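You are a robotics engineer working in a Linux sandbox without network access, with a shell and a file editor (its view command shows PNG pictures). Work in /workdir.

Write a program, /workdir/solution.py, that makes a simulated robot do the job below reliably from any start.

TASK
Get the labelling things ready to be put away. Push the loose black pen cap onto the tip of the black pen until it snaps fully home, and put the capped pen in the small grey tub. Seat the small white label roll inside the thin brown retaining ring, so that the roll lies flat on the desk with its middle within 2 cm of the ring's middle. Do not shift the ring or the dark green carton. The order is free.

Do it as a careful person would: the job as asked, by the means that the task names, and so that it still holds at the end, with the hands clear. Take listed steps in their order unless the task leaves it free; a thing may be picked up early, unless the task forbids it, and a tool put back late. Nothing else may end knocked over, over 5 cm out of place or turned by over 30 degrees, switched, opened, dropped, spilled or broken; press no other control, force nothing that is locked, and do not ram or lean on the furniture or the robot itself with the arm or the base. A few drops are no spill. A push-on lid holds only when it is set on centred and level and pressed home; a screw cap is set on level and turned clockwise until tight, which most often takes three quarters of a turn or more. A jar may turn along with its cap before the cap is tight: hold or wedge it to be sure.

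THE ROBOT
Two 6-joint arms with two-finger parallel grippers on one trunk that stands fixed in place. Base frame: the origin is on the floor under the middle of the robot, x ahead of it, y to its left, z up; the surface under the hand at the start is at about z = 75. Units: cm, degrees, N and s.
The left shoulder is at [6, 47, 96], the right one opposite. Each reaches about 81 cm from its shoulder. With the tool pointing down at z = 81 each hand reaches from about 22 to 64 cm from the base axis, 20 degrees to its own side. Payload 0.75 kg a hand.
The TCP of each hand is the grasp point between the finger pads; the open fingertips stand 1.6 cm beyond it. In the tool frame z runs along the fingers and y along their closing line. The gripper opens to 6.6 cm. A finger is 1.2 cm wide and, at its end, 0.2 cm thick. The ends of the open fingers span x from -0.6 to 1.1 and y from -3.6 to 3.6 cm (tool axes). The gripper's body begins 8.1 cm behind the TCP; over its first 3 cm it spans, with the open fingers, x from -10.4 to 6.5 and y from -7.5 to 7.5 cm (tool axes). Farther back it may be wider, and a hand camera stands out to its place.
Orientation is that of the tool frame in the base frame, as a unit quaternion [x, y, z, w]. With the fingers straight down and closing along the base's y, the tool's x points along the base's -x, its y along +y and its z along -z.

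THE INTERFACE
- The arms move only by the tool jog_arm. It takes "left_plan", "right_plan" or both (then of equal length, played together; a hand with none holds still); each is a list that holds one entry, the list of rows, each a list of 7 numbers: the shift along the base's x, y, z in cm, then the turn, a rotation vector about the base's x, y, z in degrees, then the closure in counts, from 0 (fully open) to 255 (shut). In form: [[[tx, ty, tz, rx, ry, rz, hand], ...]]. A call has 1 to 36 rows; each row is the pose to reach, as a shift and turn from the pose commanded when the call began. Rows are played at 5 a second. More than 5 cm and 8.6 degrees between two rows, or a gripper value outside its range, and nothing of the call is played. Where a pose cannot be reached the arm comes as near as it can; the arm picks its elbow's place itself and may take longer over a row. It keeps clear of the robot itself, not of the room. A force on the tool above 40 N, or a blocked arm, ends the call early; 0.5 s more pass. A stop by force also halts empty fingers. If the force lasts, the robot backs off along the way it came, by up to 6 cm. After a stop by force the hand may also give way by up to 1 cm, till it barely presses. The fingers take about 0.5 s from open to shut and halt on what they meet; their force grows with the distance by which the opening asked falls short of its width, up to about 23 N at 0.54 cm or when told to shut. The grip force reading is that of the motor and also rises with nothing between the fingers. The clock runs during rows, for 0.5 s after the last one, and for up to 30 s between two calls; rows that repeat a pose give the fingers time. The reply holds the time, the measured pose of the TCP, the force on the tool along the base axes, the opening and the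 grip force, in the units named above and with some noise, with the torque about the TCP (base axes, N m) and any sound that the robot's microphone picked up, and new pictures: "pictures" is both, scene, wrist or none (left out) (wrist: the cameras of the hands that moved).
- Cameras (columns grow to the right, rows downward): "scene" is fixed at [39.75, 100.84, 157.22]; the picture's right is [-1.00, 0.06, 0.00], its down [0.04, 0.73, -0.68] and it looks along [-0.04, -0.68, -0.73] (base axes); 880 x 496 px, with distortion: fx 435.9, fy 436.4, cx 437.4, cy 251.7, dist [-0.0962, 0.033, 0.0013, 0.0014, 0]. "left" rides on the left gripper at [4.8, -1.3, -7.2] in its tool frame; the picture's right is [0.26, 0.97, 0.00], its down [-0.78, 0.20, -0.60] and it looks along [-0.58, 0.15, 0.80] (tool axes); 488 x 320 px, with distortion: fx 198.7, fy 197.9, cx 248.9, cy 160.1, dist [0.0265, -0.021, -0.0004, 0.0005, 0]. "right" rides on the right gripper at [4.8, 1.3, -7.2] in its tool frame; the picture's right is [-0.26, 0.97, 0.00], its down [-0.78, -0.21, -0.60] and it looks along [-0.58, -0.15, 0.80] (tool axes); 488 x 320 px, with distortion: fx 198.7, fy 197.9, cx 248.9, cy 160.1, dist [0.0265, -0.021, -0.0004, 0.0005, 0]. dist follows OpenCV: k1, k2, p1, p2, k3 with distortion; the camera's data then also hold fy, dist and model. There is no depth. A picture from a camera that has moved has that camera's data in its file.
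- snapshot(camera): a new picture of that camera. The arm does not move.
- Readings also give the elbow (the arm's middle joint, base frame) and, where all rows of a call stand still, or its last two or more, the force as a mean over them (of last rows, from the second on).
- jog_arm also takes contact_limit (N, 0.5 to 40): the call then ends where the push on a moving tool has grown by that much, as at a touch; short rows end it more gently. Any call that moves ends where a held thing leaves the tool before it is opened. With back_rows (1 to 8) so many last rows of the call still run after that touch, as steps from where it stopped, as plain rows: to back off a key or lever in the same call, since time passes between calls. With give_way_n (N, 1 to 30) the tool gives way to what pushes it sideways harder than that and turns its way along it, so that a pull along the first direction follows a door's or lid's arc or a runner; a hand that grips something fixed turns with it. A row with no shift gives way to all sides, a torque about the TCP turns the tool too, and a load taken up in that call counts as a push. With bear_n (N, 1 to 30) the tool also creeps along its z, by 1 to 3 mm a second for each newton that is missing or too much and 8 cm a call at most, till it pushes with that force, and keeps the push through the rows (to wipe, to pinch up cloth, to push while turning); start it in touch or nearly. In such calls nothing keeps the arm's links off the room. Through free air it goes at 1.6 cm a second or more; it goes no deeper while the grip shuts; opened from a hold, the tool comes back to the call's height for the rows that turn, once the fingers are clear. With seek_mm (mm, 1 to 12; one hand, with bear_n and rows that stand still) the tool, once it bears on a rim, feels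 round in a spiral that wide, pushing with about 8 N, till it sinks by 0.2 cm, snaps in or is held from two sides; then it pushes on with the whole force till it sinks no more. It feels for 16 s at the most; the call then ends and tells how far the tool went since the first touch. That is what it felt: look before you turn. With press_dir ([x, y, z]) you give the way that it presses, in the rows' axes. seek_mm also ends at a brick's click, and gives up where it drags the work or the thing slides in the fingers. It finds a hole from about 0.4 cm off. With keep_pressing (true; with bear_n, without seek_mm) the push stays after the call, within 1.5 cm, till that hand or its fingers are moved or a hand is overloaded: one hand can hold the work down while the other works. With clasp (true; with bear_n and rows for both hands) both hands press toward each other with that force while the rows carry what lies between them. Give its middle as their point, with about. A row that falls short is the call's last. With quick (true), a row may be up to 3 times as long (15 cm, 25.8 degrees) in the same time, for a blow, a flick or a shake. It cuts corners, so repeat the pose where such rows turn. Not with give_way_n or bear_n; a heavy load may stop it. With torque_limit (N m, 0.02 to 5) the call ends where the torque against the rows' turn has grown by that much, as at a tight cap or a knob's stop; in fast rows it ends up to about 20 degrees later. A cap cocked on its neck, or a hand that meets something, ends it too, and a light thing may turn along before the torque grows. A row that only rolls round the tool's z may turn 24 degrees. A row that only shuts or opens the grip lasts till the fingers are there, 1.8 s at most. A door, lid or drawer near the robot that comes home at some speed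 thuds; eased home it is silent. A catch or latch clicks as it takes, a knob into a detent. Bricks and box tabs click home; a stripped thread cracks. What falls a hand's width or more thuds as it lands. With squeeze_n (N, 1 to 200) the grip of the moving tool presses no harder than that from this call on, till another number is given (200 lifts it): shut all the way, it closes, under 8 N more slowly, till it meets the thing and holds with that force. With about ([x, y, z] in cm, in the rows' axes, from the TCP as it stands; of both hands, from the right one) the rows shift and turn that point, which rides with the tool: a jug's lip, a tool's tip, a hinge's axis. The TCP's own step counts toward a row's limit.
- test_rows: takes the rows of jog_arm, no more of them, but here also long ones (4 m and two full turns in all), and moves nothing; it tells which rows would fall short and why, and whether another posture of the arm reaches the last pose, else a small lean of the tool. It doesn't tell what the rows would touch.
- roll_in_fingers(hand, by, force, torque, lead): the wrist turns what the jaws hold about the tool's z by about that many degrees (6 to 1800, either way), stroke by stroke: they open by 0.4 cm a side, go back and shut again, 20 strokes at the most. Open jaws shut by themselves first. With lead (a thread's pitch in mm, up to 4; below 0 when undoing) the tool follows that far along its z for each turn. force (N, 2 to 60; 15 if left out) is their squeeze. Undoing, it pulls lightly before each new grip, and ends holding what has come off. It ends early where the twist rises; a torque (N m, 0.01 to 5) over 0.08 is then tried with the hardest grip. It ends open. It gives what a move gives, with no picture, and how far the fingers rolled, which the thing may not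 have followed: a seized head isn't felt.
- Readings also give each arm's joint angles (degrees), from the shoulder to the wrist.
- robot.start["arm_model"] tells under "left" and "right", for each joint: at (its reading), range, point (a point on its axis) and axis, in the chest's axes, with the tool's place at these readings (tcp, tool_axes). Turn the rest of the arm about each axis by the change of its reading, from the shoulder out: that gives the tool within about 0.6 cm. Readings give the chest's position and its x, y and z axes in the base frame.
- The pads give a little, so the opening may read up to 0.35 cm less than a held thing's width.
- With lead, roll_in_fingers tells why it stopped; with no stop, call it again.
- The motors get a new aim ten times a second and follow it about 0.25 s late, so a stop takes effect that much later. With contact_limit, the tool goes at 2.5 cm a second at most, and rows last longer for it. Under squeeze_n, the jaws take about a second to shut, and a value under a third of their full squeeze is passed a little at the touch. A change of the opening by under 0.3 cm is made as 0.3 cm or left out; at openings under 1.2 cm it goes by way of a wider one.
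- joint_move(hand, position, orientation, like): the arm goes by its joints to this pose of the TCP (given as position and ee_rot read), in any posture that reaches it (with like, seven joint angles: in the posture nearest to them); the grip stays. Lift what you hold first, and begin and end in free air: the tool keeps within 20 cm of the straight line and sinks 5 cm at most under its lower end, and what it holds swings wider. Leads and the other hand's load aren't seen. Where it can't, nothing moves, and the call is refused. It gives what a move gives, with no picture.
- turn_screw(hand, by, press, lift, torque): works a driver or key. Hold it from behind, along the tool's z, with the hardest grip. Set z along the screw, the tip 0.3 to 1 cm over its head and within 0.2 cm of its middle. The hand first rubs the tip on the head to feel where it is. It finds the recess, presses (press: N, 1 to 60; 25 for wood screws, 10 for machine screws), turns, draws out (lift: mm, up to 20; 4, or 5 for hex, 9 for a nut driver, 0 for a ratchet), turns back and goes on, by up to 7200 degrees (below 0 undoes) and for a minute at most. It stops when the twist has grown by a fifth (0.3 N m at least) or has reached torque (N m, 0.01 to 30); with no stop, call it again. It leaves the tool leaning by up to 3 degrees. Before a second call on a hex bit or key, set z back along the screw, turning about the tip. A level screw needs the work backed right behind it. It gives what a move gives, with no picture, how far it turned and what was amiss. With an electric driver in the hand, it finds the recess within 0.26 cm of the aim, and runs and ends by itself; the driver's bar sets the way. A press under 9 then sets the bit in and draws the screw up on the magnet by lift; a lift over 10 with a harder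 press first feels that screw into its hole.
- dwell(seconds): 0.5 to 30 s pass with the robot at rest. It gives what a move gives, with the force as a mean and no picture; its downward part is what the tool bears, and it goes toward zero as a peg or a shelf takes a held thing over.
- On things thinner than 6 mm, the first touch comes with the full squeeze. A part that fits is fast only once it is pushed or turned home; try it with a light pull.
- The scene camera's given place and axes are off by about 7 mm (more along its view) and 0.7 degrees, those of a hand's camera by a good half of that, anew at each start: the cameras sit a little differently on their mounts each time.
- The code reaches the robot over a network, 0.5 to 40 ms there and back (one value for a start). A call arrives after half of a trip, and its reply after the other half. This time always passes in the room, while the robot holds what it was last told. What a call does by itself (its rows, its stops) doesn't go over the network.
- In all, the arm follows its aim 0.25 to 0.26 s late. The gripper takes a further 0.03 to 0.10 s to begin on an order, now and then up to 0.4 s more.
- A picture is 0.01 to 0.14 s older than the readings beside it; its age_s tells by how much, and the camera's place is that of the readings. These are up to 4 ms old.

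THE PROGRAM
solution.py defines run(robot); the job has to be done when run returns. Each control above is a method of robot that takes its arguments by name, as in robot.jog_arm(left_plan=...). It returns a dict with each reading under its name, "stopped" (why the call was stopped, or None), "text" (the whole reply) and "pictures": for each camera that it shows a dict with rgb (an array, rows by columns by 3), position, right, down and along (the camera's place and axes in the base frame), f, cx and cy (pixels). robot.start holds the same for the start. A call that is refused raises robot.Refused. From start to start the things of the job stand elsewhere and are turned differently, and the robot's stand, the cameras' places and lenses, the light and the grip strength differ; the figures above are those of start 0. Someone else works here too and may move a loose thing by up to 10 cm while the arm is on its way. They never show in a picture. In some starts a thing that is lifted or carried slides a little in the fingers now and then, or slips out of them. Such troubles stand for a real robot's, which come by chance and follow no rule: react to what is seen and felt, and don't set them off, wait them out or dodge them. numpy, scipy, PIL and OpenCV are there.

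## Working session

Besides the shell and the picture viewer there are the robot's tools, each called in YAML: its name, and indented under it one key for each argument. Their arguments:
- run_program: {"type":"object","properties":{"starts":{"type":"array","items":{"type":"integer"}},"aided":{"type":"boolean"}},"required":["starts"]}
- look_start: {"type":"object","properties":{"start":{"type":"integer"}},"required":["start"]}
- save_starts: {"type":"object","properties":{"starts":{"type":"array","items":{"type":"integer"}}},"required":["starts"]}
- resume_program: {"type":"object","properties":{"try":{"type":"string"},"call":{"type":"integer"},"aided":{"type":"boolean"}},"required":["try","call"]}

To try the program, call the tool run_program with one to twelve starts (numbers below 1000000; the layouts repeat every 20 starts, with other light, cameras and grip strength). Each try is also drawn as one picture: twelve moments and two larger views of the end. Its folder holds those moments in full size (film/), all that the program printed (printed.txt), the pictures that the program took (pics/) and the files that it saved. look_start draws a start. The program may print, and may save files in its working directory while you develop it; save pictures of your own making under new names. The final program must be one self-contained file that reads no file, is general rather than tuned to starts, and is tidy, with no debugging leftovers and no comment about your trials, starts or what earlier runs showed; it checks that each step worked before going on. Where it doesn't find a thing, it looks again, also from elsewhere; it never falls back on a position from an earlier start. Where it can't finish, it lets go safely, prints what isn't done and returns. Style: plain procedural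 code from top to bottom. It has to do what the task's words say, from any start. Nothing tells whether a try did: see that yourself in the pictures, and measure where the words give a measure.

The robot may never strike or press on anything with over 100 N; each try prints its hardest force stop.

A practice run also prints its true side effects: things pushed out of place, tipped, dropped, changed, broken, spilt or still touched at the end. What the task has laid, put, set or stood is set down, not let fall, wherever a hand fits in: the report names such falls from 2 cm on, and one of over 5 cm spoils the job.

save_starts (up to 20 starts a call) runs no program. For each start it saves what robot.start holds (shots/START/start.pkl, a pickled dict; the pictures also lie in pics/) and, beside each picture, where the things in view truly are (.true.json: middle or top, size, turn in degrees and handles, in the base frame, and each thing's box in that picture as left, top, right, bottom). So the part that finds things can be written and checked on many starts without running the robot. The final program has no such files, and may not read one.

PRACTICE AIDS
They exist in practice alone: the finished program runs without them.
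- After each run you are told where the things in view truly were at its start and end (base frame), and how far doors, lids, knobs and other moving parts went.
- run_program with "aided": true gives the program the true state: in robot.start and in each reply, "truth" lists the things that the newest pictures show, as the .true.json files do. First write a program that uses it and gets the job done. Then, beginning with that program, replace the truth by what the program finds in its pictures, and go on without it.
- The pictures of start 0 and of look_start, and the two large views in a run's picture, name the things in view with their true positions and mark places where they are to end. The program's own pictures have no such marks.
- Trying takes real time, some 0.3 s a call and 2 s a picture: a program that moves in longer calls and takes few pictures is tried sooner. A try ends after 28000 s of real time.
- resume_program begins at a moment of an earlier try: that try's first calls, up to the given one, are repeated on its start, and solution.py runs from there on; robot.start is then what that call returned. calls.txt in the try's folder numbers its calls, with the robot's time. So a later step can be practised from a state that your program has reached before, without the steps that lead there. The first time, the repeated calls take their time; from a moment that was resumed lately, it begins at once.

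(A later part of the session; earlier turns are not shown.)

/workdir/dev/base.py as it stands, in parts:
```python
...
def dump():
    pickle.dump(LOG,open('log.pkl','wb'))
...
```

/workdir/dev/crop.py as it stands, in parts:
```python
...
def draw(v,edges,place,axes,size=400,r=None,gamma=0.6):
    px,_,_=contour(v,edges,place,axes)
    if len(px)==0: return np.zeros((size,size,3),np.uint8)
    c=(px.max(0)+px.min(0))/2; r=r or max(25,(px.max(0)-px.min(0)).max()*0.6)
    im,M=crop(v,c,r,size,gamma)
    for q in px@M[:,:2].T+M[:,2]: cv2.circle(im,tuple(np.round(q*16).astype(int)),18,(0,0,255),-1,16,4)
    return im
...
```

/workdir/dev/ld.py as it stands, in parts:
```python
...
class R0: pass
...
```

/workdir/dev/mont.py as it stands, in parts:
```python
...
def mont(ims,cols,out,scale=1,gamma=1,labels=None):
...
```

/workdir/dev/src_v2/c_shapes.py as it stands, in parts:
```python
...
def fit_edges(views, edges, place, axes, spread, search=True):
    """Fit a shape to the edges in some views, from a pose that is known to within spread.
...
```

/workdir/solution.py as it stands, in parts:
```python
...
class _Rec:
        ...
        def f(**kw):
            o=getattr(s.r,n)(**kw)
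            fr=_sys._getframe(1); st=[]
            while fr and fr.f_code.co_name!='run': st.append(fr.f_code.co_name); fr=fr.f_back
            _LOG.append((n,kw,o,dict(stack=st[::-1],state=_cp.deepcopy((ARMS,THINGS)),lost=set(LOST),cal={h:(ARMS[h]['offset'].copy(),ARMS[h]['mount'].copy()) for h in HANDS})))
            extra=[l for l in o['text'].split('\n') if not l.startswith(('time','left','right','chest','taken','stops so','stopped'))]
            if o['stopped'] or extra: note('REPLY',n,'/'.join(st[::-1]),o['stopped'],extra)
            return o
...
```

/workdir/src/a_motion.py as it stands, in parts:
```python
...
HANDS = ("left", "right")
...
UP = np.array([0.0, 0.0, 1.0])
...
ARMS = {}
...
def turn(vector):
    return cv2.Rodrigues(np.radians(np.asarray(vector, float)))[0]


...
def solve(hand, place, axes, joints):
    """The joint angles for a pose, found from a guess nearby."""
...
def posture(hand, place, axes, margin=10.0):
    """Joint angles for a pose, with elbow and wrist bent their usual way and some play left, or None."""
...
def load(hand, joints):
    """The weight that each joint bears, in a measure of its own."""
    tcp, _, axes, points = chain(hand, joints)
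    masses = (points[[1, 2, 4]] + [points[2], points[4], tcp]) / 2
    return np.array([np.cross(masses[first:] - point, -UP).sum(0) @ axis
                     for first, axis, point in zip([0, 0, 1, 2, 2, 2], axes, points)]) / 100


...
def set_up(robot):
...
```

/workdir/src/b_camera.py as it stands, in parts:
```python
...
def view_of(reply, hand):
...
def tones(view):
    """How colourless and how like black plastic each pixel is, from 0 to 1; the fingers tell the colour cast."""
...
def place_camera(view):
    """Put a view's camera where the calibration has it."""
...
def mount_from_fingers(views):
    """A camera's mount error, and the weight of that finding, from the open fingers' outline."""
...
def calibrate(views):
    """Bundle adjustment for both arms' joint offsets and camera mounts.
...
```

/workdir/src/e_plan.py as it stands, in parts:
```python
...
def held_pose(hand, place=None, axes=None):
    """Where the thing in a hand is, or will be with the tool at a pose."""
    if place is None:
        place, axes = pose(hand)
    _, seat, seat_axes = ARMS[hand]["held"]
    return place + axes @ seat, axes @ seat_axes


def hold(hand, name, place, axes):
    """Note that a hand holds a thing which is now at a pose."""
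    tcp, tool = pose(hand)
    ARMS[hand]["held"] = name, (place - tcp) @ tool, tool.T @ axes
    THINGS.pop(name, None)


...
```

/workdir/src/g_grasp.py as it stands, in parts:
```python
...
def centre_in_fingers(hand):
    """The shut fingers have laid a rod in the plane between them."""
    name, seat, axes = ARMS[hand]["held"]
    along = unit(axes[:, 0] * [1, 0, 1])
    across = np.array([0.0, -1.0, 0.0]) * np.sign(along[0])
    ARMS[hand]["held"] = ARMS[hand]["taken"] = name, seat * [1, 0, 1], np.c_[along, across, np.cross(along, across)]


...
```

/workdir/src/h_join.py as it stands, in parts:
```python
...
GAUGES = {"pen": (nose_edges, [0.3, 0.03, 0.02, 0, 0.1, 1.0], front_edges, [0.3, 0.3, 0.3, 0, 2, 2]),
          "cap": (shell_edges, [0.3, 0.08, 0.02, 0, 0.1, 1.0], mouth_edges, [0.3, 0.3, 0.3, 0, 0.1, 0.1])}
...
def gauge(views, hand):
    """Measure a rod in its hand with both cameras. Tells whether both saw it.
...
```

```bash
cd /workdir; cat dev/harness.py dev/ld.py dev/res.py dev/an30.py dev/an18.py dev/show.py; ls runs | tail -30; ls runs/022_start7 runs/022_start9; ls runs/022_start7/pics | head -80
```

```text
# ---- dev harness
import pickle as _pk, time as _tm, traceback as _tb, copy as _cp, sys as _sys
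_LOG=[]
def _snap(): return _cp.deepcopy(({h:{k:v for k,v in a.items() if k!="view"} for h,a in ARMS.items()},THINGS))
_NOTES=open('notes.txt','w')
def note(*a):
    print(len(_LOG)-1,*[np.round(x,2).tolist() if isinstance(x,(np.ndarray,float,np.floating)) else x for x in a],file=_NOTES,flush=True)
class _Rec:
    def __init__(s,r): s.r=r; s.start=r.start; s.Refused=r.Refused; _LOG.append(('start',{},r.start,dict(stack=[],state=_snap(),lost=set(LOST))))
    def __getattr__(s,n):
        def f(**kw):
            o=getattr(s.r,n)(**kw)
            fr=_sys._getframe(1); st=[]
            while fr and fr.f_code.co_name!='run': st.append(fr.f_code.co_name); fr=fr.f_back
            _LOG.append((n,kw,o,dict(stack=st[::-1],state=_snap(),lost=set(LOST),cal={h:(ARMS[h]['offset'].copy(),ARMS[h]['mount'].copy()) for h in HANDS})))
            extra=[l for l in o['text'].split('\n') if not l.startswith(('time','left','right','chest','taken','stops so','stopped'))]
            if o['stopped'] or extra: note('REPLY',n,'/'.join(st[::-1]),o['stopped'],extra)
            return o
        return f
_run=run
def run(robot):
    if '_STATE' in globals():
        import base64
        a,t=_pk.loads(base64.b64decode(_STATE)); ARMS.update(a); THINGS.update(t)
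    try: _run(_Rec(robot))
    except Exception: note(_tb.format_exc()); raise
    finally: _pk.dump(_LOG,open('log.pkl','wb')); note('cpu',_tm.process_time())
import pickle,sys,glob,numpy as np,cv2
np.set_printoptions(precision=2,suppress=True,linewidth=200)
def note(*a): print(*[np.round(x,2).tolist() if isinstance(x,(np.ndarray,float,np.floating)) else x for x in a])
for _f in sorted(glob.glob('/workdir/src/*.py')): exec(compile(open(_f).read(),_f,'exec'))
from mont import mont
class R0: pass
def load_run(path,cal=True):
    L=pickle.load(open(path+'/log.pkl','rb')); r=R0(); r.start=L[0][2]; set_up(r)
    if cal:
        for h in HANDS: ARMS[h]['offset'],ARMS[h]['mount']=L[-1][3]['cal'][h]
    V=[]
    for i,(n,kw,o,ex) in enumerate(L):
        if 'left_ee_rot' in o: take_readings(o)
        if n=='snapshot' and kw['camera'] in HANDS:
            v=view_of(o,kw['camera']); v['call']=i; v['stack']=ex['stack']; v['truth']=o.get('truth'); V.append(v)
    return L,V
NAMES={'carton':'sealed cragfil carton','tub':'desk waste tub','roll':'small label roll','ring':'brown rubber band','pen':'gel pen','cap':'pen cap'}
def truth(L,upto=None):
    T={}
    for l in L[:upto]:
        for x in l[2].get('truth') or []: T[x['name']]=x
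    out={}
    for k,n in NAMES.items():
        if n in T: out[k]=np.array(T[n]['centre'])+[0,0,{'carton':5.15,'tub':3,'roll':1.8}.get(k,0)],T[n].get('yaw',0),T[n].get('tilt',0)
    return out
"""res.py NNN: end state and events of each try"""
from ld import *
import os,re
for d in sorted(glob.glob('/workdir/runs/%s_*'%sys.argv[1]),key=lambda s:int(s.split('start')[1])):
    N=open(d+'/notes.txt').read().split('\n')
    st=[l for l in N if ' thread ' in l]; pr=[l for l in N if ' press ' in l and 'REPLY' not in l]
    print('==',os.path.basename(d),'threads',len(st),'stalls',max([int(l.split()[-1]) for l in st] or [0]),'press',' '.join(pr[-1].split()[2:4]) if pr else '-', 'grasps',[' '.join(l.split()[3:]) for l in N if ' grasp ' in l][1::2],open(d+'/printed.txt').read().count('done: '),'done')
    last=None;n=0
    for l in N:
        if re.search('TROUBLE|REPLY|search|back|Traceback|Error',l) and not l.endswith("['heard: snap']"):
            k=l.split(' ',1)[1]
            if k!=last and n<int(sys.argv[2] if len(sys.argv)>2 else 10): print('  ',l.replace('jog_arm attempt/','')[:200]); n+=1
            last=k
from crop import *
import ld
for run in sys.argv[1:]:
    L=pickle.load(open(run+'/log.pkl','rb'))
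    idx=[i for i,l in enumerate(L) if l[0]=='snapshot' and l[1]['camera']=='right' and 'gauge_rods' in l[3]['stack']]
    ARMS.update(L[idx[0]][3]['state'][0]); held={h:ARMS[h]['held'] for h in HANDS}; taken=dict(held); print(run)
    for k,i in enumerate(idx[:5]):
        ARMS.update(L[i][3]['state'][0])
        for h in HANDS: ARMS[h]['held']=held[h]; ARMS[h]['taken']=taken[h]
        views={L[j][1]['camera']:view_of(L[j][2],L[j][1]['camera']) for j in (i-1,i)}
        gauge(views,'left')
        if k: gauge(views,'right')
        held={h:ARMS[h]['held'] for h in HANDS}
    j=[i for i,l in enumerate(L) if 'heard: snap' in l[2].get('text','')][0]
    ARMS.update(L[j][3]['state'][0]); take_readings(L[j][2]); old=misfit()
    for h in HANDS: ARMS[h]['held']=held[h]
    note('at snap',*misfit(),'old',*old)
from crop import *
run=sys.argv[1]
L=pickle.load(open(run+'/log.pkl','rb')); ims={'left':[],'right':[]}
for i,(n,kw,o,ex) in enumerate(L):
    if n=='snapshot' and kw['camera'] in HANDS and i>=int(sys.argv[2]) and (len(sys.argv)<4 or i<=int(sys.argv[3])):
        a,t=ex['state']; ARMS.update(a); v=view_of(o,kw['camera'])
        h=kw['camera']
        c=project(v,v['tcp']+v['tool']@([-2.0,0,3.5] if h=='left' else [-0.8,0,2.3]))
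        im,M=crop(v,c+[0,-25],75,300,0.55); cv2.putText(im,str(i),(3,14),0,0.5,(0,255,255),1); ims[h].append(im)
out=[]
n=max(len(ims['left']),len(ims['right']))
for k in range(0,n,5):
    for h in HANDS:
        row=ims[h][k:k+5]; out+=row+[np.zeros((300,300,3),np.uint8)]*(5-len(row))
mont(out,5,'/workdir/v/a.png')
import sys; sys.path.insert(0,'/workdir/dev')
from ld import *
L,V=load_run(sys.argv[1]); a,b=int(sys.argv[2]),int(sys.argv[3]); cols=int(sys.argv[4]) if len(sys.argv)>4 else 3
sc=float(sys.argv[5]) if len(sys.argv)>5 else 1
ims=[]
def box(v,im,c,s,yaw,col):
    R=turn([0,0,yaw]); P=np.array(list(itertools.product([-.5,.5],repeat=3)))*s@R.T+c
    for i in range(8):
        for j in range(i):
            if bin(i^j).count('1')==1:
                q=project(v,np.linspace(P[i],P[j],12))
                for x in q: 
                    if abs(x).max()<2000: cv2.circle(im,tuple(np.round(x*16).astype(int)),8,col,-1,16,4)
for v in V[a:b]:
    im=np.ascontiguousarray(v['rgb'][...,::-1]).copy()
    if len(sys.argv)>6:
        cs,_=cv2.findContours(1-v['free'],cv2.RETR_LIST,cv2.CHAIN_APPROX_NONE); cv2.drawContours(im,cs,-1,(255,0,255),1)
        for t in v['truth'] or []:
            if t['name'] in ('sealed cragfil carton',): box(v,im,np.array(t['centre']),np.array(t['size']),t['yaw'],(0,0,255))
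    ims.append(im)
mont(ims,cols,'/workdir/v/a.png',sc,0.8,[f"{a+i} {v['hand'][0]} c{v['call']}" for i,v in enumerate(V[a:b])])
print(len(V))
008_start5
009_start5
010_start5
011_start5
012_start5
013_start5
014_start5
015_start5
016_start5
017_start5
018_start0
018_start10
018_start11
018_start14
018_start18
018_start8
019_start10
020_start10
021_start1
021_start10
021_start11
021_start2
021_start3
021_start4
022_start10
022_start11
022_start12
022_start6
022_start7
022_start9
runs/022_start7:
calls.txt
film
film.png
notes.txt
pics
printed.txt
solution.py

runs/022_start9:
calls.txt
film
film.png
notes.txt
pics
printed.txt
solution.py
000_left.json
000_left.png
000_right.json
000_right.png
000_scene.json
000_scene.png
003_left.json
003_left.png
004_right.json
004_right.png
006_left.json
006_left.png
007_right.json
007_right.png
010_left.json
010_left.png
011_right.json
011_right.png
013_left.json
013_left.png
014_right.json
014_right.png
017_left.json
017_left.png
018_right.json
018_right.png
020_left.json
020_left.png
021_right.json
021_right.png
024_left.json
024_left.png
025_right.json
025_right.png
029_left.json
029_left.png
030_right.json
030_right.png
037_left.json
037_left.png
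039_left.json
039_left.png
041_left.json
041_left.png
049_left.json
049_left.png
059_right.json
059_right.png
061_right.json
061_right.png
063_right.json
063_right.png
071_right.json
071_right.png
079_left.json
079_left.png
080_right.json
080_right.png
084_left.json
084_left.png
085_right.json
085_right.png
094_left.json
094_left.png
095_right.json
095_right.png
150_left.json
150_left.png
153_left.json
153_left.png
155_left.json
155_left.png
158_left.json
158_left.png
163_left.json
163_left.png
167_left.json
167_left.png
169_left.json
169_left.png
```

```bash
cd /workdir; cat runs/022_start7/printed.txt | cut -c1-220 | head -120
```

```text
cap_pen: the cap does not snap on
done: cap the pen
done: put the pen in the tub
done: seat the roll in the ring
```

```bash
cd /workdir; cat runs/022_start7/notes.txt | cut -c1-200 | head -40; echo ......; cat runs/022_start9/notes.txt | cut -c1-200 | head -40; cat dev/mont.py dev/crop.py; cd dev; python3 - <<'E'
import cv2,numpy as np
from mont import mont
ims=[cv2.imread('../runs/022_start7/pics/%s.png'%n) for n in ['041_left','049_left','079_left','080_right','084_left','085_right']]
mont(ims,2,'/workdir/v/a.png',1.5,0.8,['041','049','079','080','084','085'])
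E
```

```text
25 [61, 46, 79, 88, 51, 26, 67, 43, 0, 12, 84, 94, 79, 76, 88, 67]
25 carton [47.75, 0.16, 85.13] 0.22
25 tub [38.61, 31.26, 80.55] 4.78
25 roll [42.83, -35.98, 78.56] -0.0
25 ring [45.68, -16.8, 74.92] 0.02
25 pen [51.69, 4.43, 85.7] -0.42
25 cap [47.45, -3.66, 85.64] 90.84
28 grasp 0 45 0 True 0.4
34 seen pen [51.69, 4.47, 85.69] -0.14
34 grasp 0 45 0 True 0.4
40 down [0.11, -0.06, 0.01]
41 shows pen False
42 gap pen 0.85
46 grasp 0 45 0 True 0.32
52 seen cap [47.55, -3.48, 85.66] 90.72
52 grasp 0 45 0 True 0.4
57 down [-0.08, 0.06, 0.1]
58 down [-0.03, -0.08, -0.05]
59 shows cap False
60 gap cap 1.12
66 gauge pen 0.21 51 0.21 41 moved [-1.05, -0.04, -0.37] [0.42, -1.18]
71 gauge pen 0.2 51 0.25 73 moved [-0.58, 0.01, 0.04] [0.73, 0.37]
71 gauge cap 0.75 27 0.91 24 moved [-0.15, -0.08, 0.26] [0.2, -0.0]
80 gauge pen 0.39 51 0.27 71 moved [-0.49, 0.01, 0.02] [1.63, 0.44]
80 gauge cap 0.75 27 0.92 24 moved [-0.04, 0.0, 0.03] [0.02, -0.0]
98 down [-0.11, -0.02, 0.06]
115 down [0.16, -0.08, 0.11]
116 down [0.15, 0.05, 0.07]
119 TROUBLE cap_pen the cap does not snap on
122 grasp 0 45 0 True 0.4
136 search pen [44.66, 1.86, 85.67] 0.01
136 grasp 0 45 0 True 0.32
143 seen pen [44.69, 1.94, 85.7] -0.17
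143 grasp 0 45 0 True 0.4
148 down [0.01, -0.15, 0.0]
149 shows pen False
150 gap pen 0.85
154 grasp 0 45 0 True 0.4
161 seen cap [47.96, -1.79, 85.59] -0.02
161 grasp 0 45 0 True 0.4
......
25 [33, 58, 60, 78, 28, 33, 39, 55, 20, 2, 110, 84, 60, 57, 87, 72]
25 carton [47.92, -0.06, 85.34] 0.16
25 tub [35.78, 14.26, 80.93] 6.92
25 roll [49.58, -20.39, 78.72] -0.0
25 ring [37.78, -32.98, 75.03] 0.0
25 pen [51.86, 3.99, 85.89] -0.49
25 cap [47.53, -3.94, 86.03] 90.29
28 grasp 0 45 0 True 0.4
38 search pen [47.9, 0.04, 85.8] -1.51
38 grasp 0 45 0 True 0.32
45 seen pen [47.89, -0.25, 85.88] -2.86
45 grasp 0 45 0 True 0.32
53 down [-0.06, -0.06, -0.02]
54 shows pen False
55 gap pen 0.84
59 grasp 0 45 0 True 0.4
65 seen cap [47.63, -3.66, 85.7] 90.26
65 grasp 0 45 0 True 0.4
71 down [-0.04, -0.13, -0.0]
72 shows cap False
73 gap cap 1.05
81 gauge pen 0.62 51 0.79 55 moved [-0.11, -0.01, -0.11] [-1.02, 0.55]
86 gauge pen 0.7 51 0.82 75 moved [0.06, -0.0, -0.04] [0.38, 0.26]
86 gauge cap 0.59 32 0.13 24 moved [-0.01, 0.01, 0.45] [0.14, -0.0]
91 gauge pen 0.7 51 0.79 86 moved [0.01, 0.0, 0.01] [-0.04, 0.06]
91 gauge cap 0.62 32 0.24 24 moved [0.03, 0.0, 0.31] [0.04, -0.0]
102 down [0.05, 0.03, 0.04]
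116 down [0.0, -0.02, 0.12]
117 down [-0.02, -0.01, -0.08]
120 TROUBLE cap_pen the cap does not snap on
123 grasp 0 45 0 True 0.4
130 seen pen [47.95, 2.15, 85.85] 0.83
130 grasp 0 45 0 True 0.32
136 down [-0.04, 0.11, 0.02]
137 shows pen False
138 gap pen 0.84
142 grasp 0 45 0 True 0.16
149 seen cap [47.91, -2.22, 85.77] -0.19
149 grasp 0 45 0 True 0.4
154 down [-0.04, -0.03, -0.05]
import sys,cv2,numpy as np
def mont(ims,cols,out,scale=1,gamma=1,labels=None):
    o=[]
    for i,im in enumerate(ims):
        if isinstance(im,str): im=cv2.imread(im)
        im=(255*(im/255.)**gamma).astype(np.uint8)
        if scale!=1: im=cv2.resize(im,None,fx=scale,fy=scale,interpolation=cv2.INTER_CUBIC if scale>1 else cv2.INTER_AREA)
        im=np.ascontiguousarray(im)
        if labels: cv2.putText(im,str(labels[i]),(3,14),0,0.5,(0,255,255),1)
        o.append(im)
    H=max(i.shape[0] for i in o);W=max(i.shape[1] for i in o)
    o=[cv2.copyMakeBorder(i,0,H-i.shape[0],0,W-i.shape[1],0) for i in o]
    while len(o)%cols:o.append(o[0]*0)
    cv2.imwrite(out,np.vstack([np.hstack(o[i:i+cols]) for i in range(0,len(o),cols)]))
if __name__=='__main__':
    mont(sys.argv[4:],int(sys.argv[1]),'/workdir/v/a.png',float(sys.argv[2]),float(sys.argv[3]),[a.split('/')[-1] for a in sys.argv[4:]])
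from ld import *
def crop(v,c,r,size=400,gamma=0.6):
    x,y=c; s=size/(2*r)
    M=np.array([[s,0,size/2-s*x],[0,s,size/2-s*y]])
    im=cv2.warpAffine(np.ascontiguousarray(v['rgb'][...,::-1]),M,(size,size),flags=cv2.INTER_CUBIC)
    return (255*(im/255.)**gamma).astype(np.uint8),M
def draw(v,edges,place,axes,size=400,r=None,gamma=0.6):
    px,_,_=contour(v,edges,place,axes)
    if len(px)==0: return np.zeros((size,size,3),np.uint8)
    c=(px.max(0)+px.min(0))/2; r=r or max(25,(px.max(0)-px.min(0)).max()*0.6)
    im,M=crop(v,c,r,size,gamma)
    for q in px@M[:,:2].T+M[:,2]: cv2.circle(im,tuple(np.round(q*16).astype(int)),18,(0,0,255),-1,16,4)
    return im
def unwrap(v,place,axes,x0,x1,hw=1.2,s=100,gamma=0.6):
    a=axes[:,0]; u=unit(np.cross(a,v['eye']-place))
    X,Y=np.meshgrid(np.arange(x0,x1,1/s),np.arange(-hw,hw,1/s))
    p=project(v,place+X[...,None]*a+Y[...,None]*u).astype(np.float32)
    im=cv2.remap(np.ascontiguousarray(v['rgb'][...,::-1]),p[...,0],p[...,1],cv2.INTER_CUBIC)
    im=(255*(im/255.)**gamma).astype(np.uint8)
    for x in np.arange(np.ceil(x0*2)/2,x1,0.5):
        for y in (-1,-0.5,0,0.5,1): cv2.circle(im,(int(round((x-x0)*s)),int(round((y+hw)*s))),2 if x%1==0 else 1,(0,255,255) if x else (0,0,255),-1)
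    return im
```

View /workdir/v/a.png

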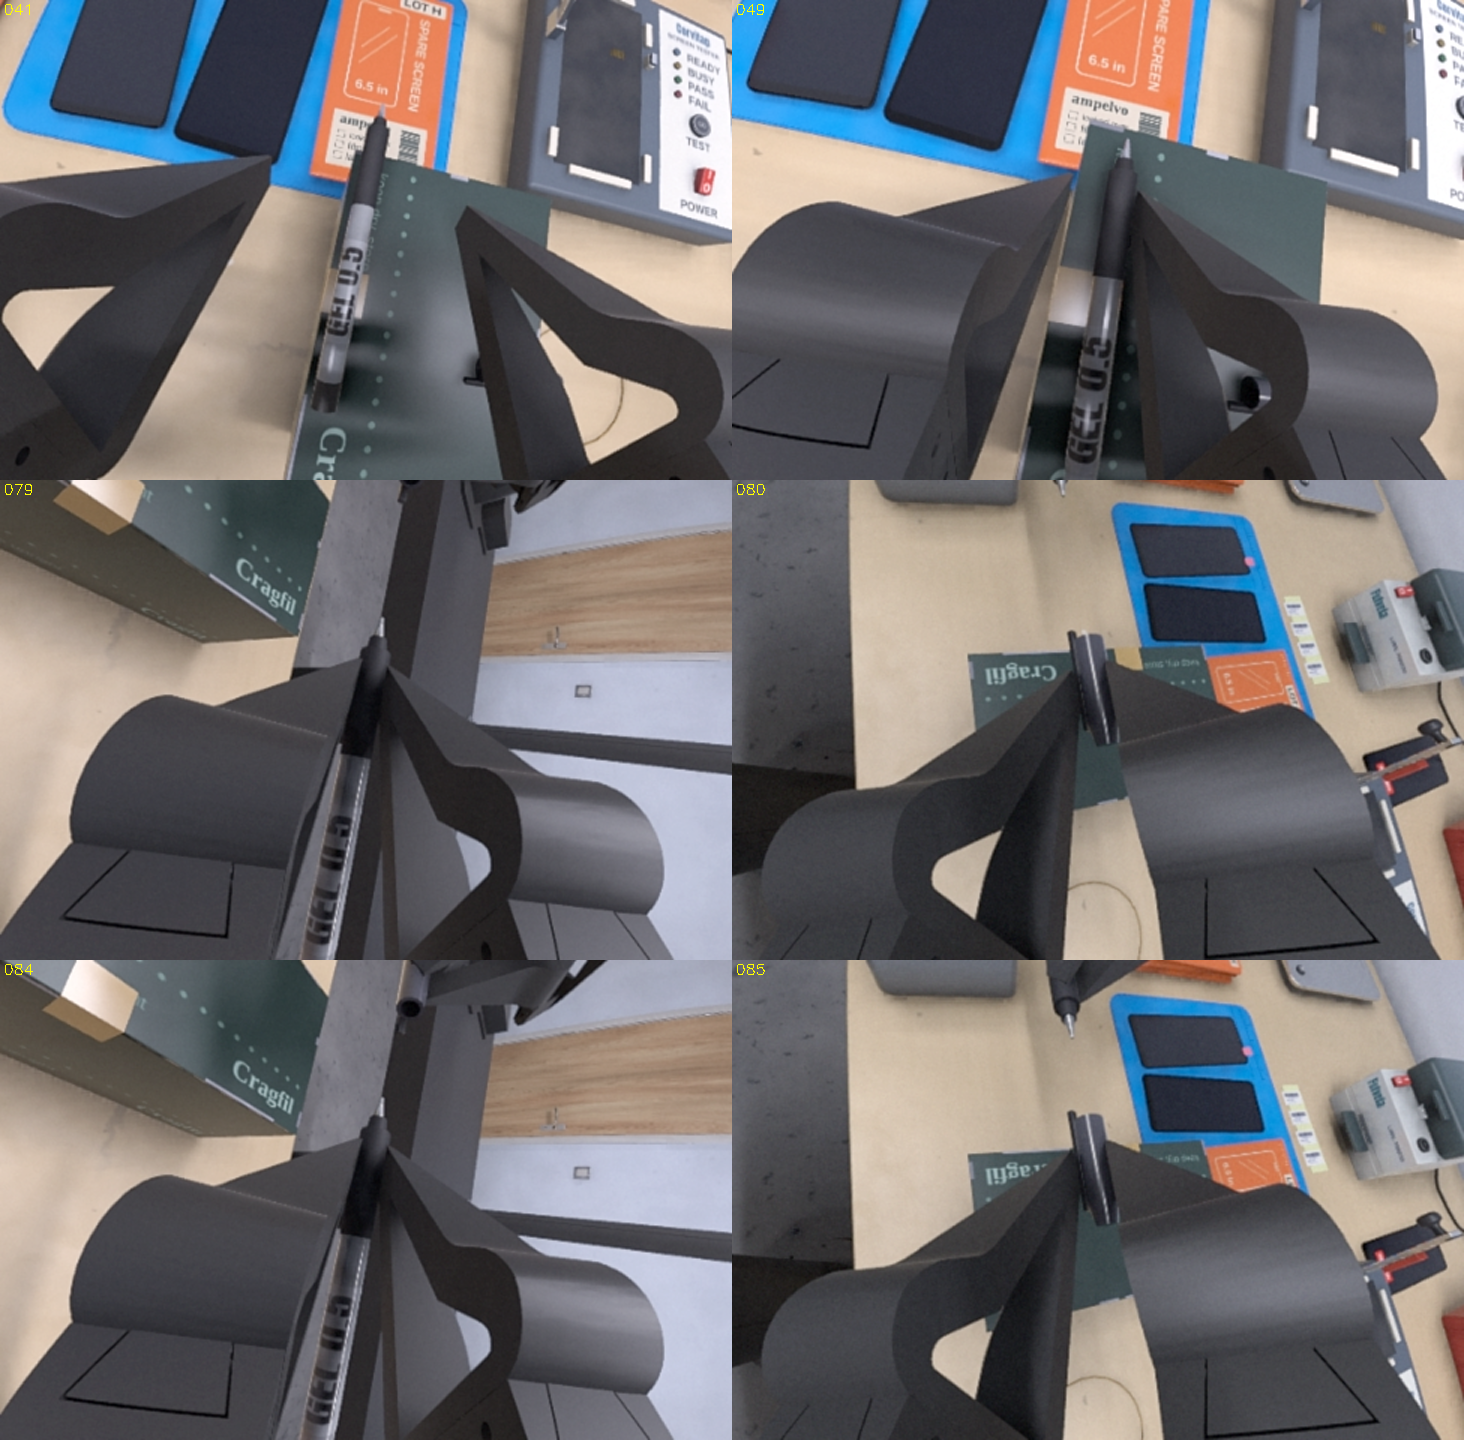

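```bash
cd /workdir; ls runs/022_start9/pics | grep png | sed -n 20,45p | tr '\n' ' '; cd dev; python3 - <<'E'
import cv2,numpy as np,glob
from mont import mont
fs=sorted(glob.glob('../runs/022_start9/pics/*.png'))
fs=[f for f in fs if 80<=int(f.split('/')[-1][:3])<=125]
print(fs)
ims=[cv2.imread(f)[:200,130:380] for f in fs]
mont(ims,3,'/workdir/v/a.png',2,0.6,[f.split('/')[-1] for f in fs])
E
```

```text
036_left.png 038_left.png 040_left.png 047_left.png 052_left.png 054_left.png 056_left.png 067_left.png 076_right.png 078_right.png 080_right.png 088_right.png 097_left.png 098_right.png 103_left.png 104_right.png 108_left.png 109_right.png 151_left.png 154_left.png 156_left.png 163_left.png 172_right.png 175_right.png 177_right.png 183_right.png ['../runs/022_start9/pics/080_right.png', '../runs/022_start9/pics/088_right.png', '../runs/022_start9/pics/097_left.png', '../runs/022_start9/pics/098_right.png', '../runs/022_start9/pics/103_left.png', '../runs/022_start9/pics/104_right.png', '../runs/022_start9/pics/108_left.png', '../runs/022_start9/pics/109_right.png']
```

View /workdir/v/a.png

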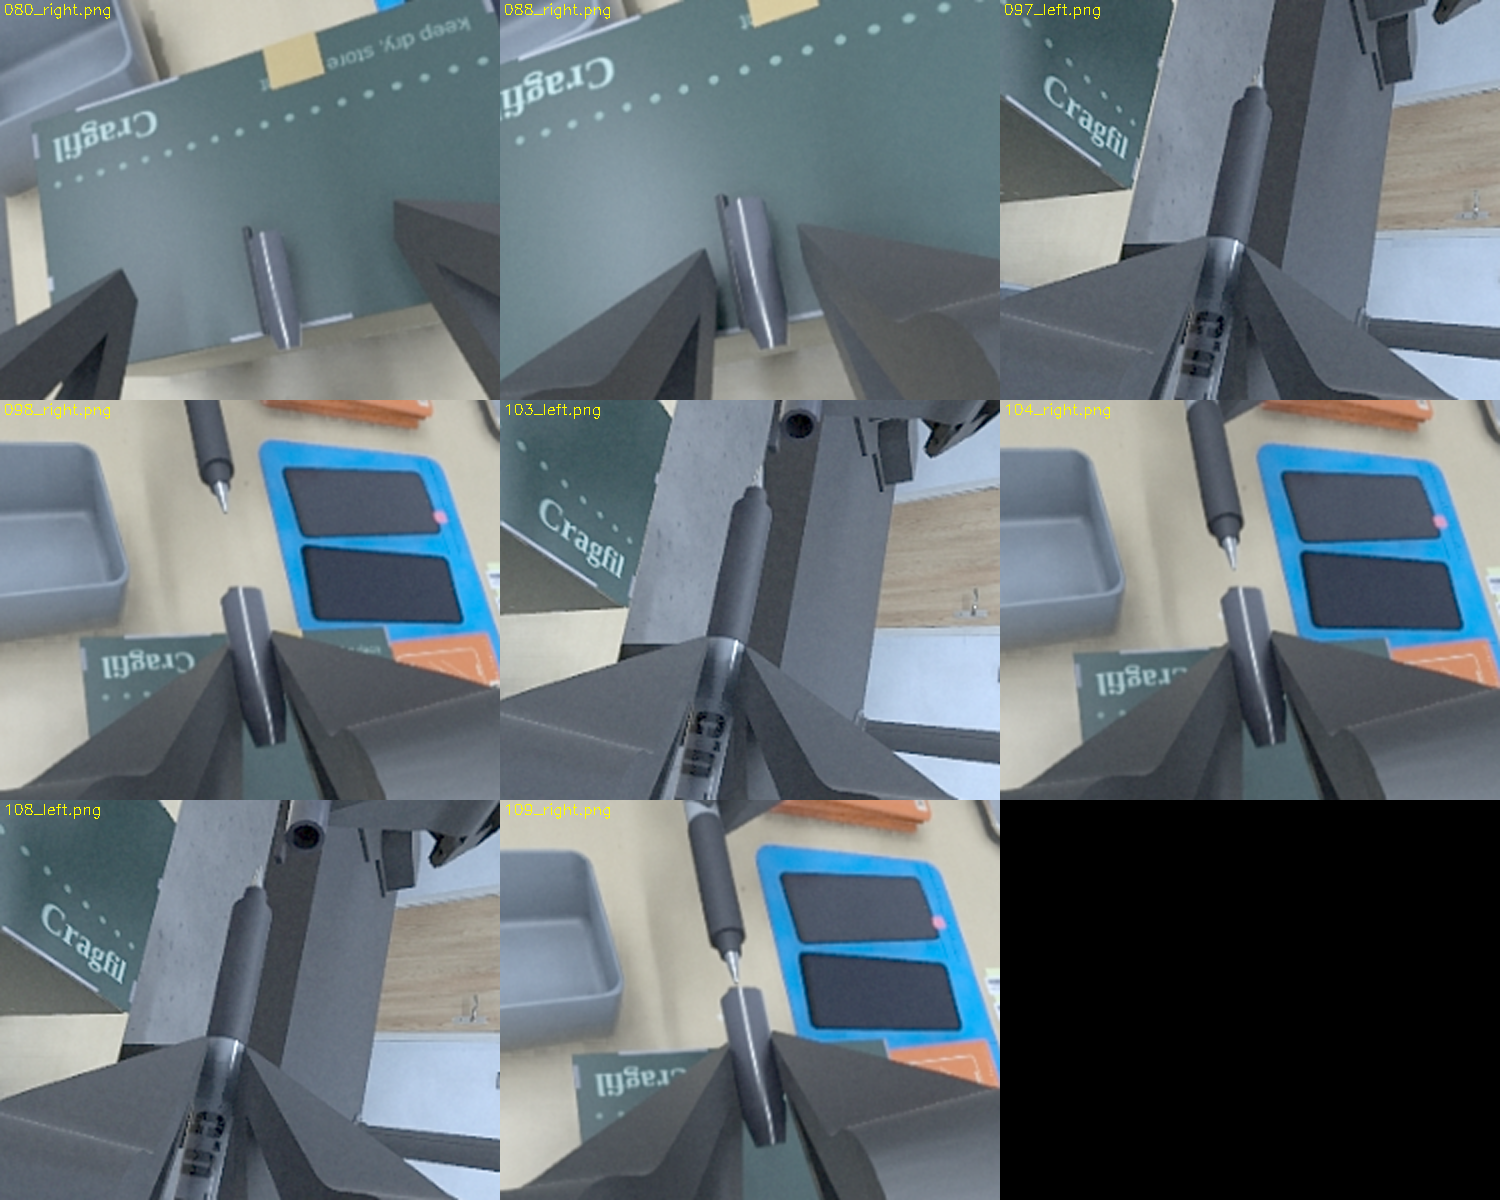

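```bash
cd /workdir; cat runs/022_start9/pics/103_left.json; echo; head -5 runs/022_start9/calls.txt; ls shots | tr '\n' ' '; cat > dev/ld2.py <<'E'
from crop import *
import json,os
def load_pics(run,start,gaps=lambda n,h:6.59):
    r=R0(); r.start=pickle.load(open('/workdir/shots/%d/start.pkl'%start,'rb')); set_up(r)
    seats={h:view_of(r.start,h) for h in HANDS}; V={}
    for f in sorted(glob.glob(run+'/pics/*.png')):
        n,h=os.path.basename(f)[:-4].split('_'); n=int(n)
        if h not in HANDS or n==0: continue
        p=json.load(open(f[:-4]+'.json')); p=p.get('camera',p); p['rgb']=cv2.imread(f)[...,::-1].copy(); p['position']=np.array(p['position'])
        l,_,rr=np.linalg.svd(np.array([p[k] for k in ('right','down','along')]).T)
        tool=l@rr@seats[h]['seat_axes'].T; tcp=p['position']-tool@seats[h]['seat']
        j=posture(h,tcp,tool,-20)
        ARMS[h]['read']=solve(h,tcp,tool,ARMS[h]['read'] if j is None else j); ARMS[h]['gap']=gaps(n,h)
        V[n]=view_of({'pictures':{h:p}},h)
    sv=[V[n] for n in sorted(V)[:16]]
    for h in HANDS: ARMS[h]['fingers']=mount_from_fingers([v for v in sv if v['hand']==h])
    print(calibrate(sv))
    for v in V.values(): place_camera(v); v['grey'],v['black']=tones(v)
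    return V
E
cat > dev/an40.py <<'E'
from ld2 import *
V=load_pics('../runs/022_start9',9,lambda n,h:(0.84 if 67<n<125 else 2.2 if n==67 else 6.59) if h=='left' else (1.05 if 88<n<125 else 2.2 if n==88 else 6.59))
def at(n): v=V[n]; ARMS[v['hand']]['read']=v['read']; ARMS[v['hand']]['gap']=v['gap']; return v
at(67); hold('left','pen',np.array([47.89,-0.25,85.88]),turn(UP*-2.86)); centre_in_fingers('left')
at(88); hold('right','cap',np.array([47.63,-3.66,85.7]),turn(UP*90.26)); centre_in_fingers('right')
ims=[]
for a,b in (97,98),(103,104),(108,109):
    views={'left':at(a),'right':at(b)}
    gauge(views,'left')
    if a>100:
        p,ax=held_pose('right'); ims.append(draw(views['left'],mouth_edges,p,ax,r=30))
        f=fit_edges([views['left']],mouth_edges,p,ax,GAUGES['cap'][3]); ims.append(draw(views['left'],mouth_edges,*f[:2],r=30))
        ims.append(draw(views['right'],shell_edges,p,ax))
        gauge(views,'right')
mont(ims,3,'/workdir/v/a.png')
pickle.dump((V,{h:{k:v for k,v in ARMS[h].items() if k!='view'} for h in HANDS}),open('/tmp/v9.pkl','wb'))
E
cd dev; python3 an40.py
```

```text
{"position": [51.63, 10.84, 97.83], "right": [-0.5113, -0.186, 0.839], "down": [-0.1552, 0.9802, 0.1227], "along": [-0.8452, -0.0674, -0.5301], "f": 198.7, "cx": 248.9, "cy": 160.1, "fy": 197.9, "dist": [0.0265, -0.021, -0.0004, 0.0005, 0], "model": "radial", "age_s": 0.108}
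1 2.8 s jog_arm
2 2.8 s snapshot
3 2.8 s snapshot
4 5.5 s jog_arm
5 5.5 s snapshot
0 1 10 11 12 13 14 15 16 17 18 19 2 3 4 5 6 7 8 9 [ 35  56  59  78  26  31  38  54  20   3 109  84  55  55  84  72]
gauge pen 0.57 51 0.79 55 moved [-0.27, -0.01, -0.05] [-0.55, 0.93]
gauge pen 0.68 50 0.81 75 moved [0.02, -0.0, -0.03] [0.2, 0.22]
gauge cap 0.64 35 0.2 24 moved [0.07, 0.02, 0.49] [0.24, -0.0]
gauge pen 0.69 50 0.79 86 moved [0.02, 0.0, 0.03] [-0.13, 0.13]
gauge cap 0.65 35 0.23 24 moved [0.12, 0.03, 0.37] [0.24, -0.0]
```

View /workdir/v/a.png

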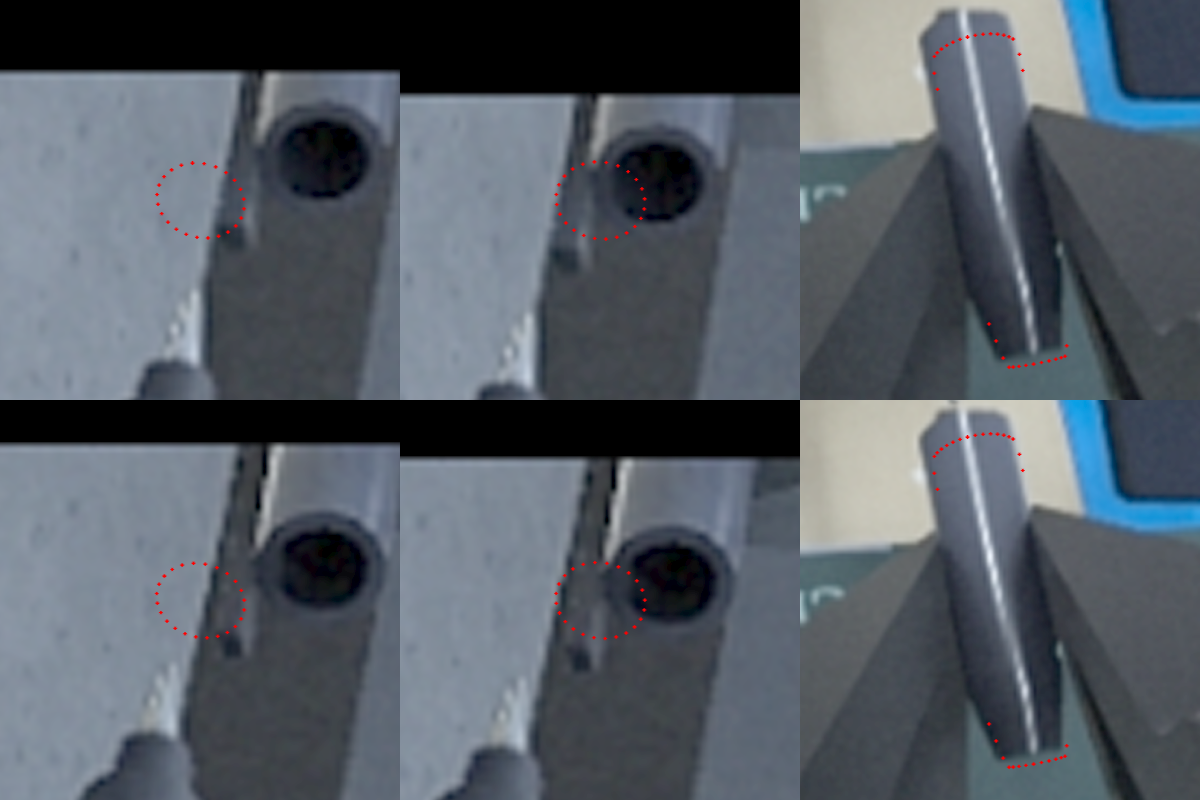

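```bash
cd /workdir; grep -v -e thread -e press runs/022_start7/notes.txt | cut -c1-200 | sed -n 31,70p; cd dev; python3 - <<'E'
import cv2,numpy as np,glob
from mont import mont
fs=sorted(glob.glob('../runs/022_start7/pics/*.png'))
print([f.split('/')[-1][:-4] for f in fs[30:]])
fs=[f for f in fs if 'left' in f][-5:]
ims=[cv2.imread(f) for f in fs]
print(sorted(glob.glob('../runs/022_start7/film/*')))
mont(ims,3,'/workdir/v/a.png',1,0.7,[f.split('/')[-1] for f in fs])
E
```

```text
136 search pen [44.66, 1.86, 85.67] 0.01
136 grasp 0 45 0 True 0.32
143 seen pen [44.69, 1.94, 85.7] -0.17
143 grasp 0 45 0 True 0.4
148 down [0.01, -0.15, 0.0]
149 shows pen False
150 gap pen 0.85
154 grasp 0 45 0 True 0.4
161 seen cap [47.96, -1.79, 85.59] -0.02
161 grasp 0 45 0 True 0.4
168 down [0.05, 0.02, 0.17]
169 down [-0.07, 0.06, 0.03]
170 shows cap False
171 gap cap 1.12
181 gauge pen 0.7 50 0.74 56 moved [0.49, 0.0, 0.22] [-1.47, 0.41]
185 gauge pen 0.66 50 0.75 87 moved [-0.01, 0.01, 0.02] [0.33, 0.2]
185 gauge cap 0.74 27 0.86 24 moved [0.0, -0.11, 0.26] [0.43, -0.01]
192 gauge pen 0.63 50 0.77 86 moved [-0.01, 0.01, 0.1] [-0.47, -0.12]
192 gauge cap 0.76 27 0.92 24 moved [-0.05, 0.01, 0.02] [0.09, -0.0]
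236 seen tub [38.52, 31.25, 80.69] 4.84
243 tub [0.1, 0.02, 0.05]
247 in tub [40.14, 32.18, 78.04] 0.23 144
247 in tub [39.79, 30.2, 78.78] 0.75 192
255 seen roll [42.89, -35.96, 78.48] -0.0
260 down [0.07, -0.01, 0.0]
261 shows roll True
262 gap roll 2.89
265 roll in hand [0.14, 0.05, 0.02] [-0.15, -0.01, 0.0] 0.73
267 roll in hand [0.0, -0.01, 0.06] [-0.23, -0.13, 0.0] 0.76
269 roll in hand [0.01, 0.01, -0.06] [0.17, 0.04, 0.0] 0.75
269 seen ring [45.69, -16.8, 74.99] 0.02
275 down [0.03, 0.09, 0.18]
276 down [-0.11, 0.03, 0.0]
280 seated [45.57, -16.75, 78.51] [-0.0, -0.01] 0.77 [45.72, -16.81, 74.99] 0.83
['085_right', '094_left', '095_right', '150_left', '153_left', '155_left', '158_left', '163_left', '167_left', '169_left', '171_left', '178_left', '187_right', '189_right', '191_right', '201_right', '212_left', '213_right', '216_left', '217_right', '223_left', '225_right', '267_left', '269_left', '271_left', '283_left', '288_right', '290_right', '292_right', '298_right', '302_right', '304_right', '307_right', '318_right']
['../runs/022_start7/film/00_0s.png', '../runs/022_start7/film/01_29s.png', '../runs/022_start7/film/02_69s.png', '../runs/022_start7/film/03_102s.png', '../runs/022_start7/film/04_123s.png', '../runs/022_start7/film/05_153s.png', '../runs/022_start7/film/06_180s.png', '../runs/022_start7/film/07_234s.png', '../runs/022_start7/film/08_307s.png', '../runs/022_start7/film/09_382s.png', '../runs/022_start7/film/10_449s.png', '../runs/022_start7/film/11_573s.png']
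```

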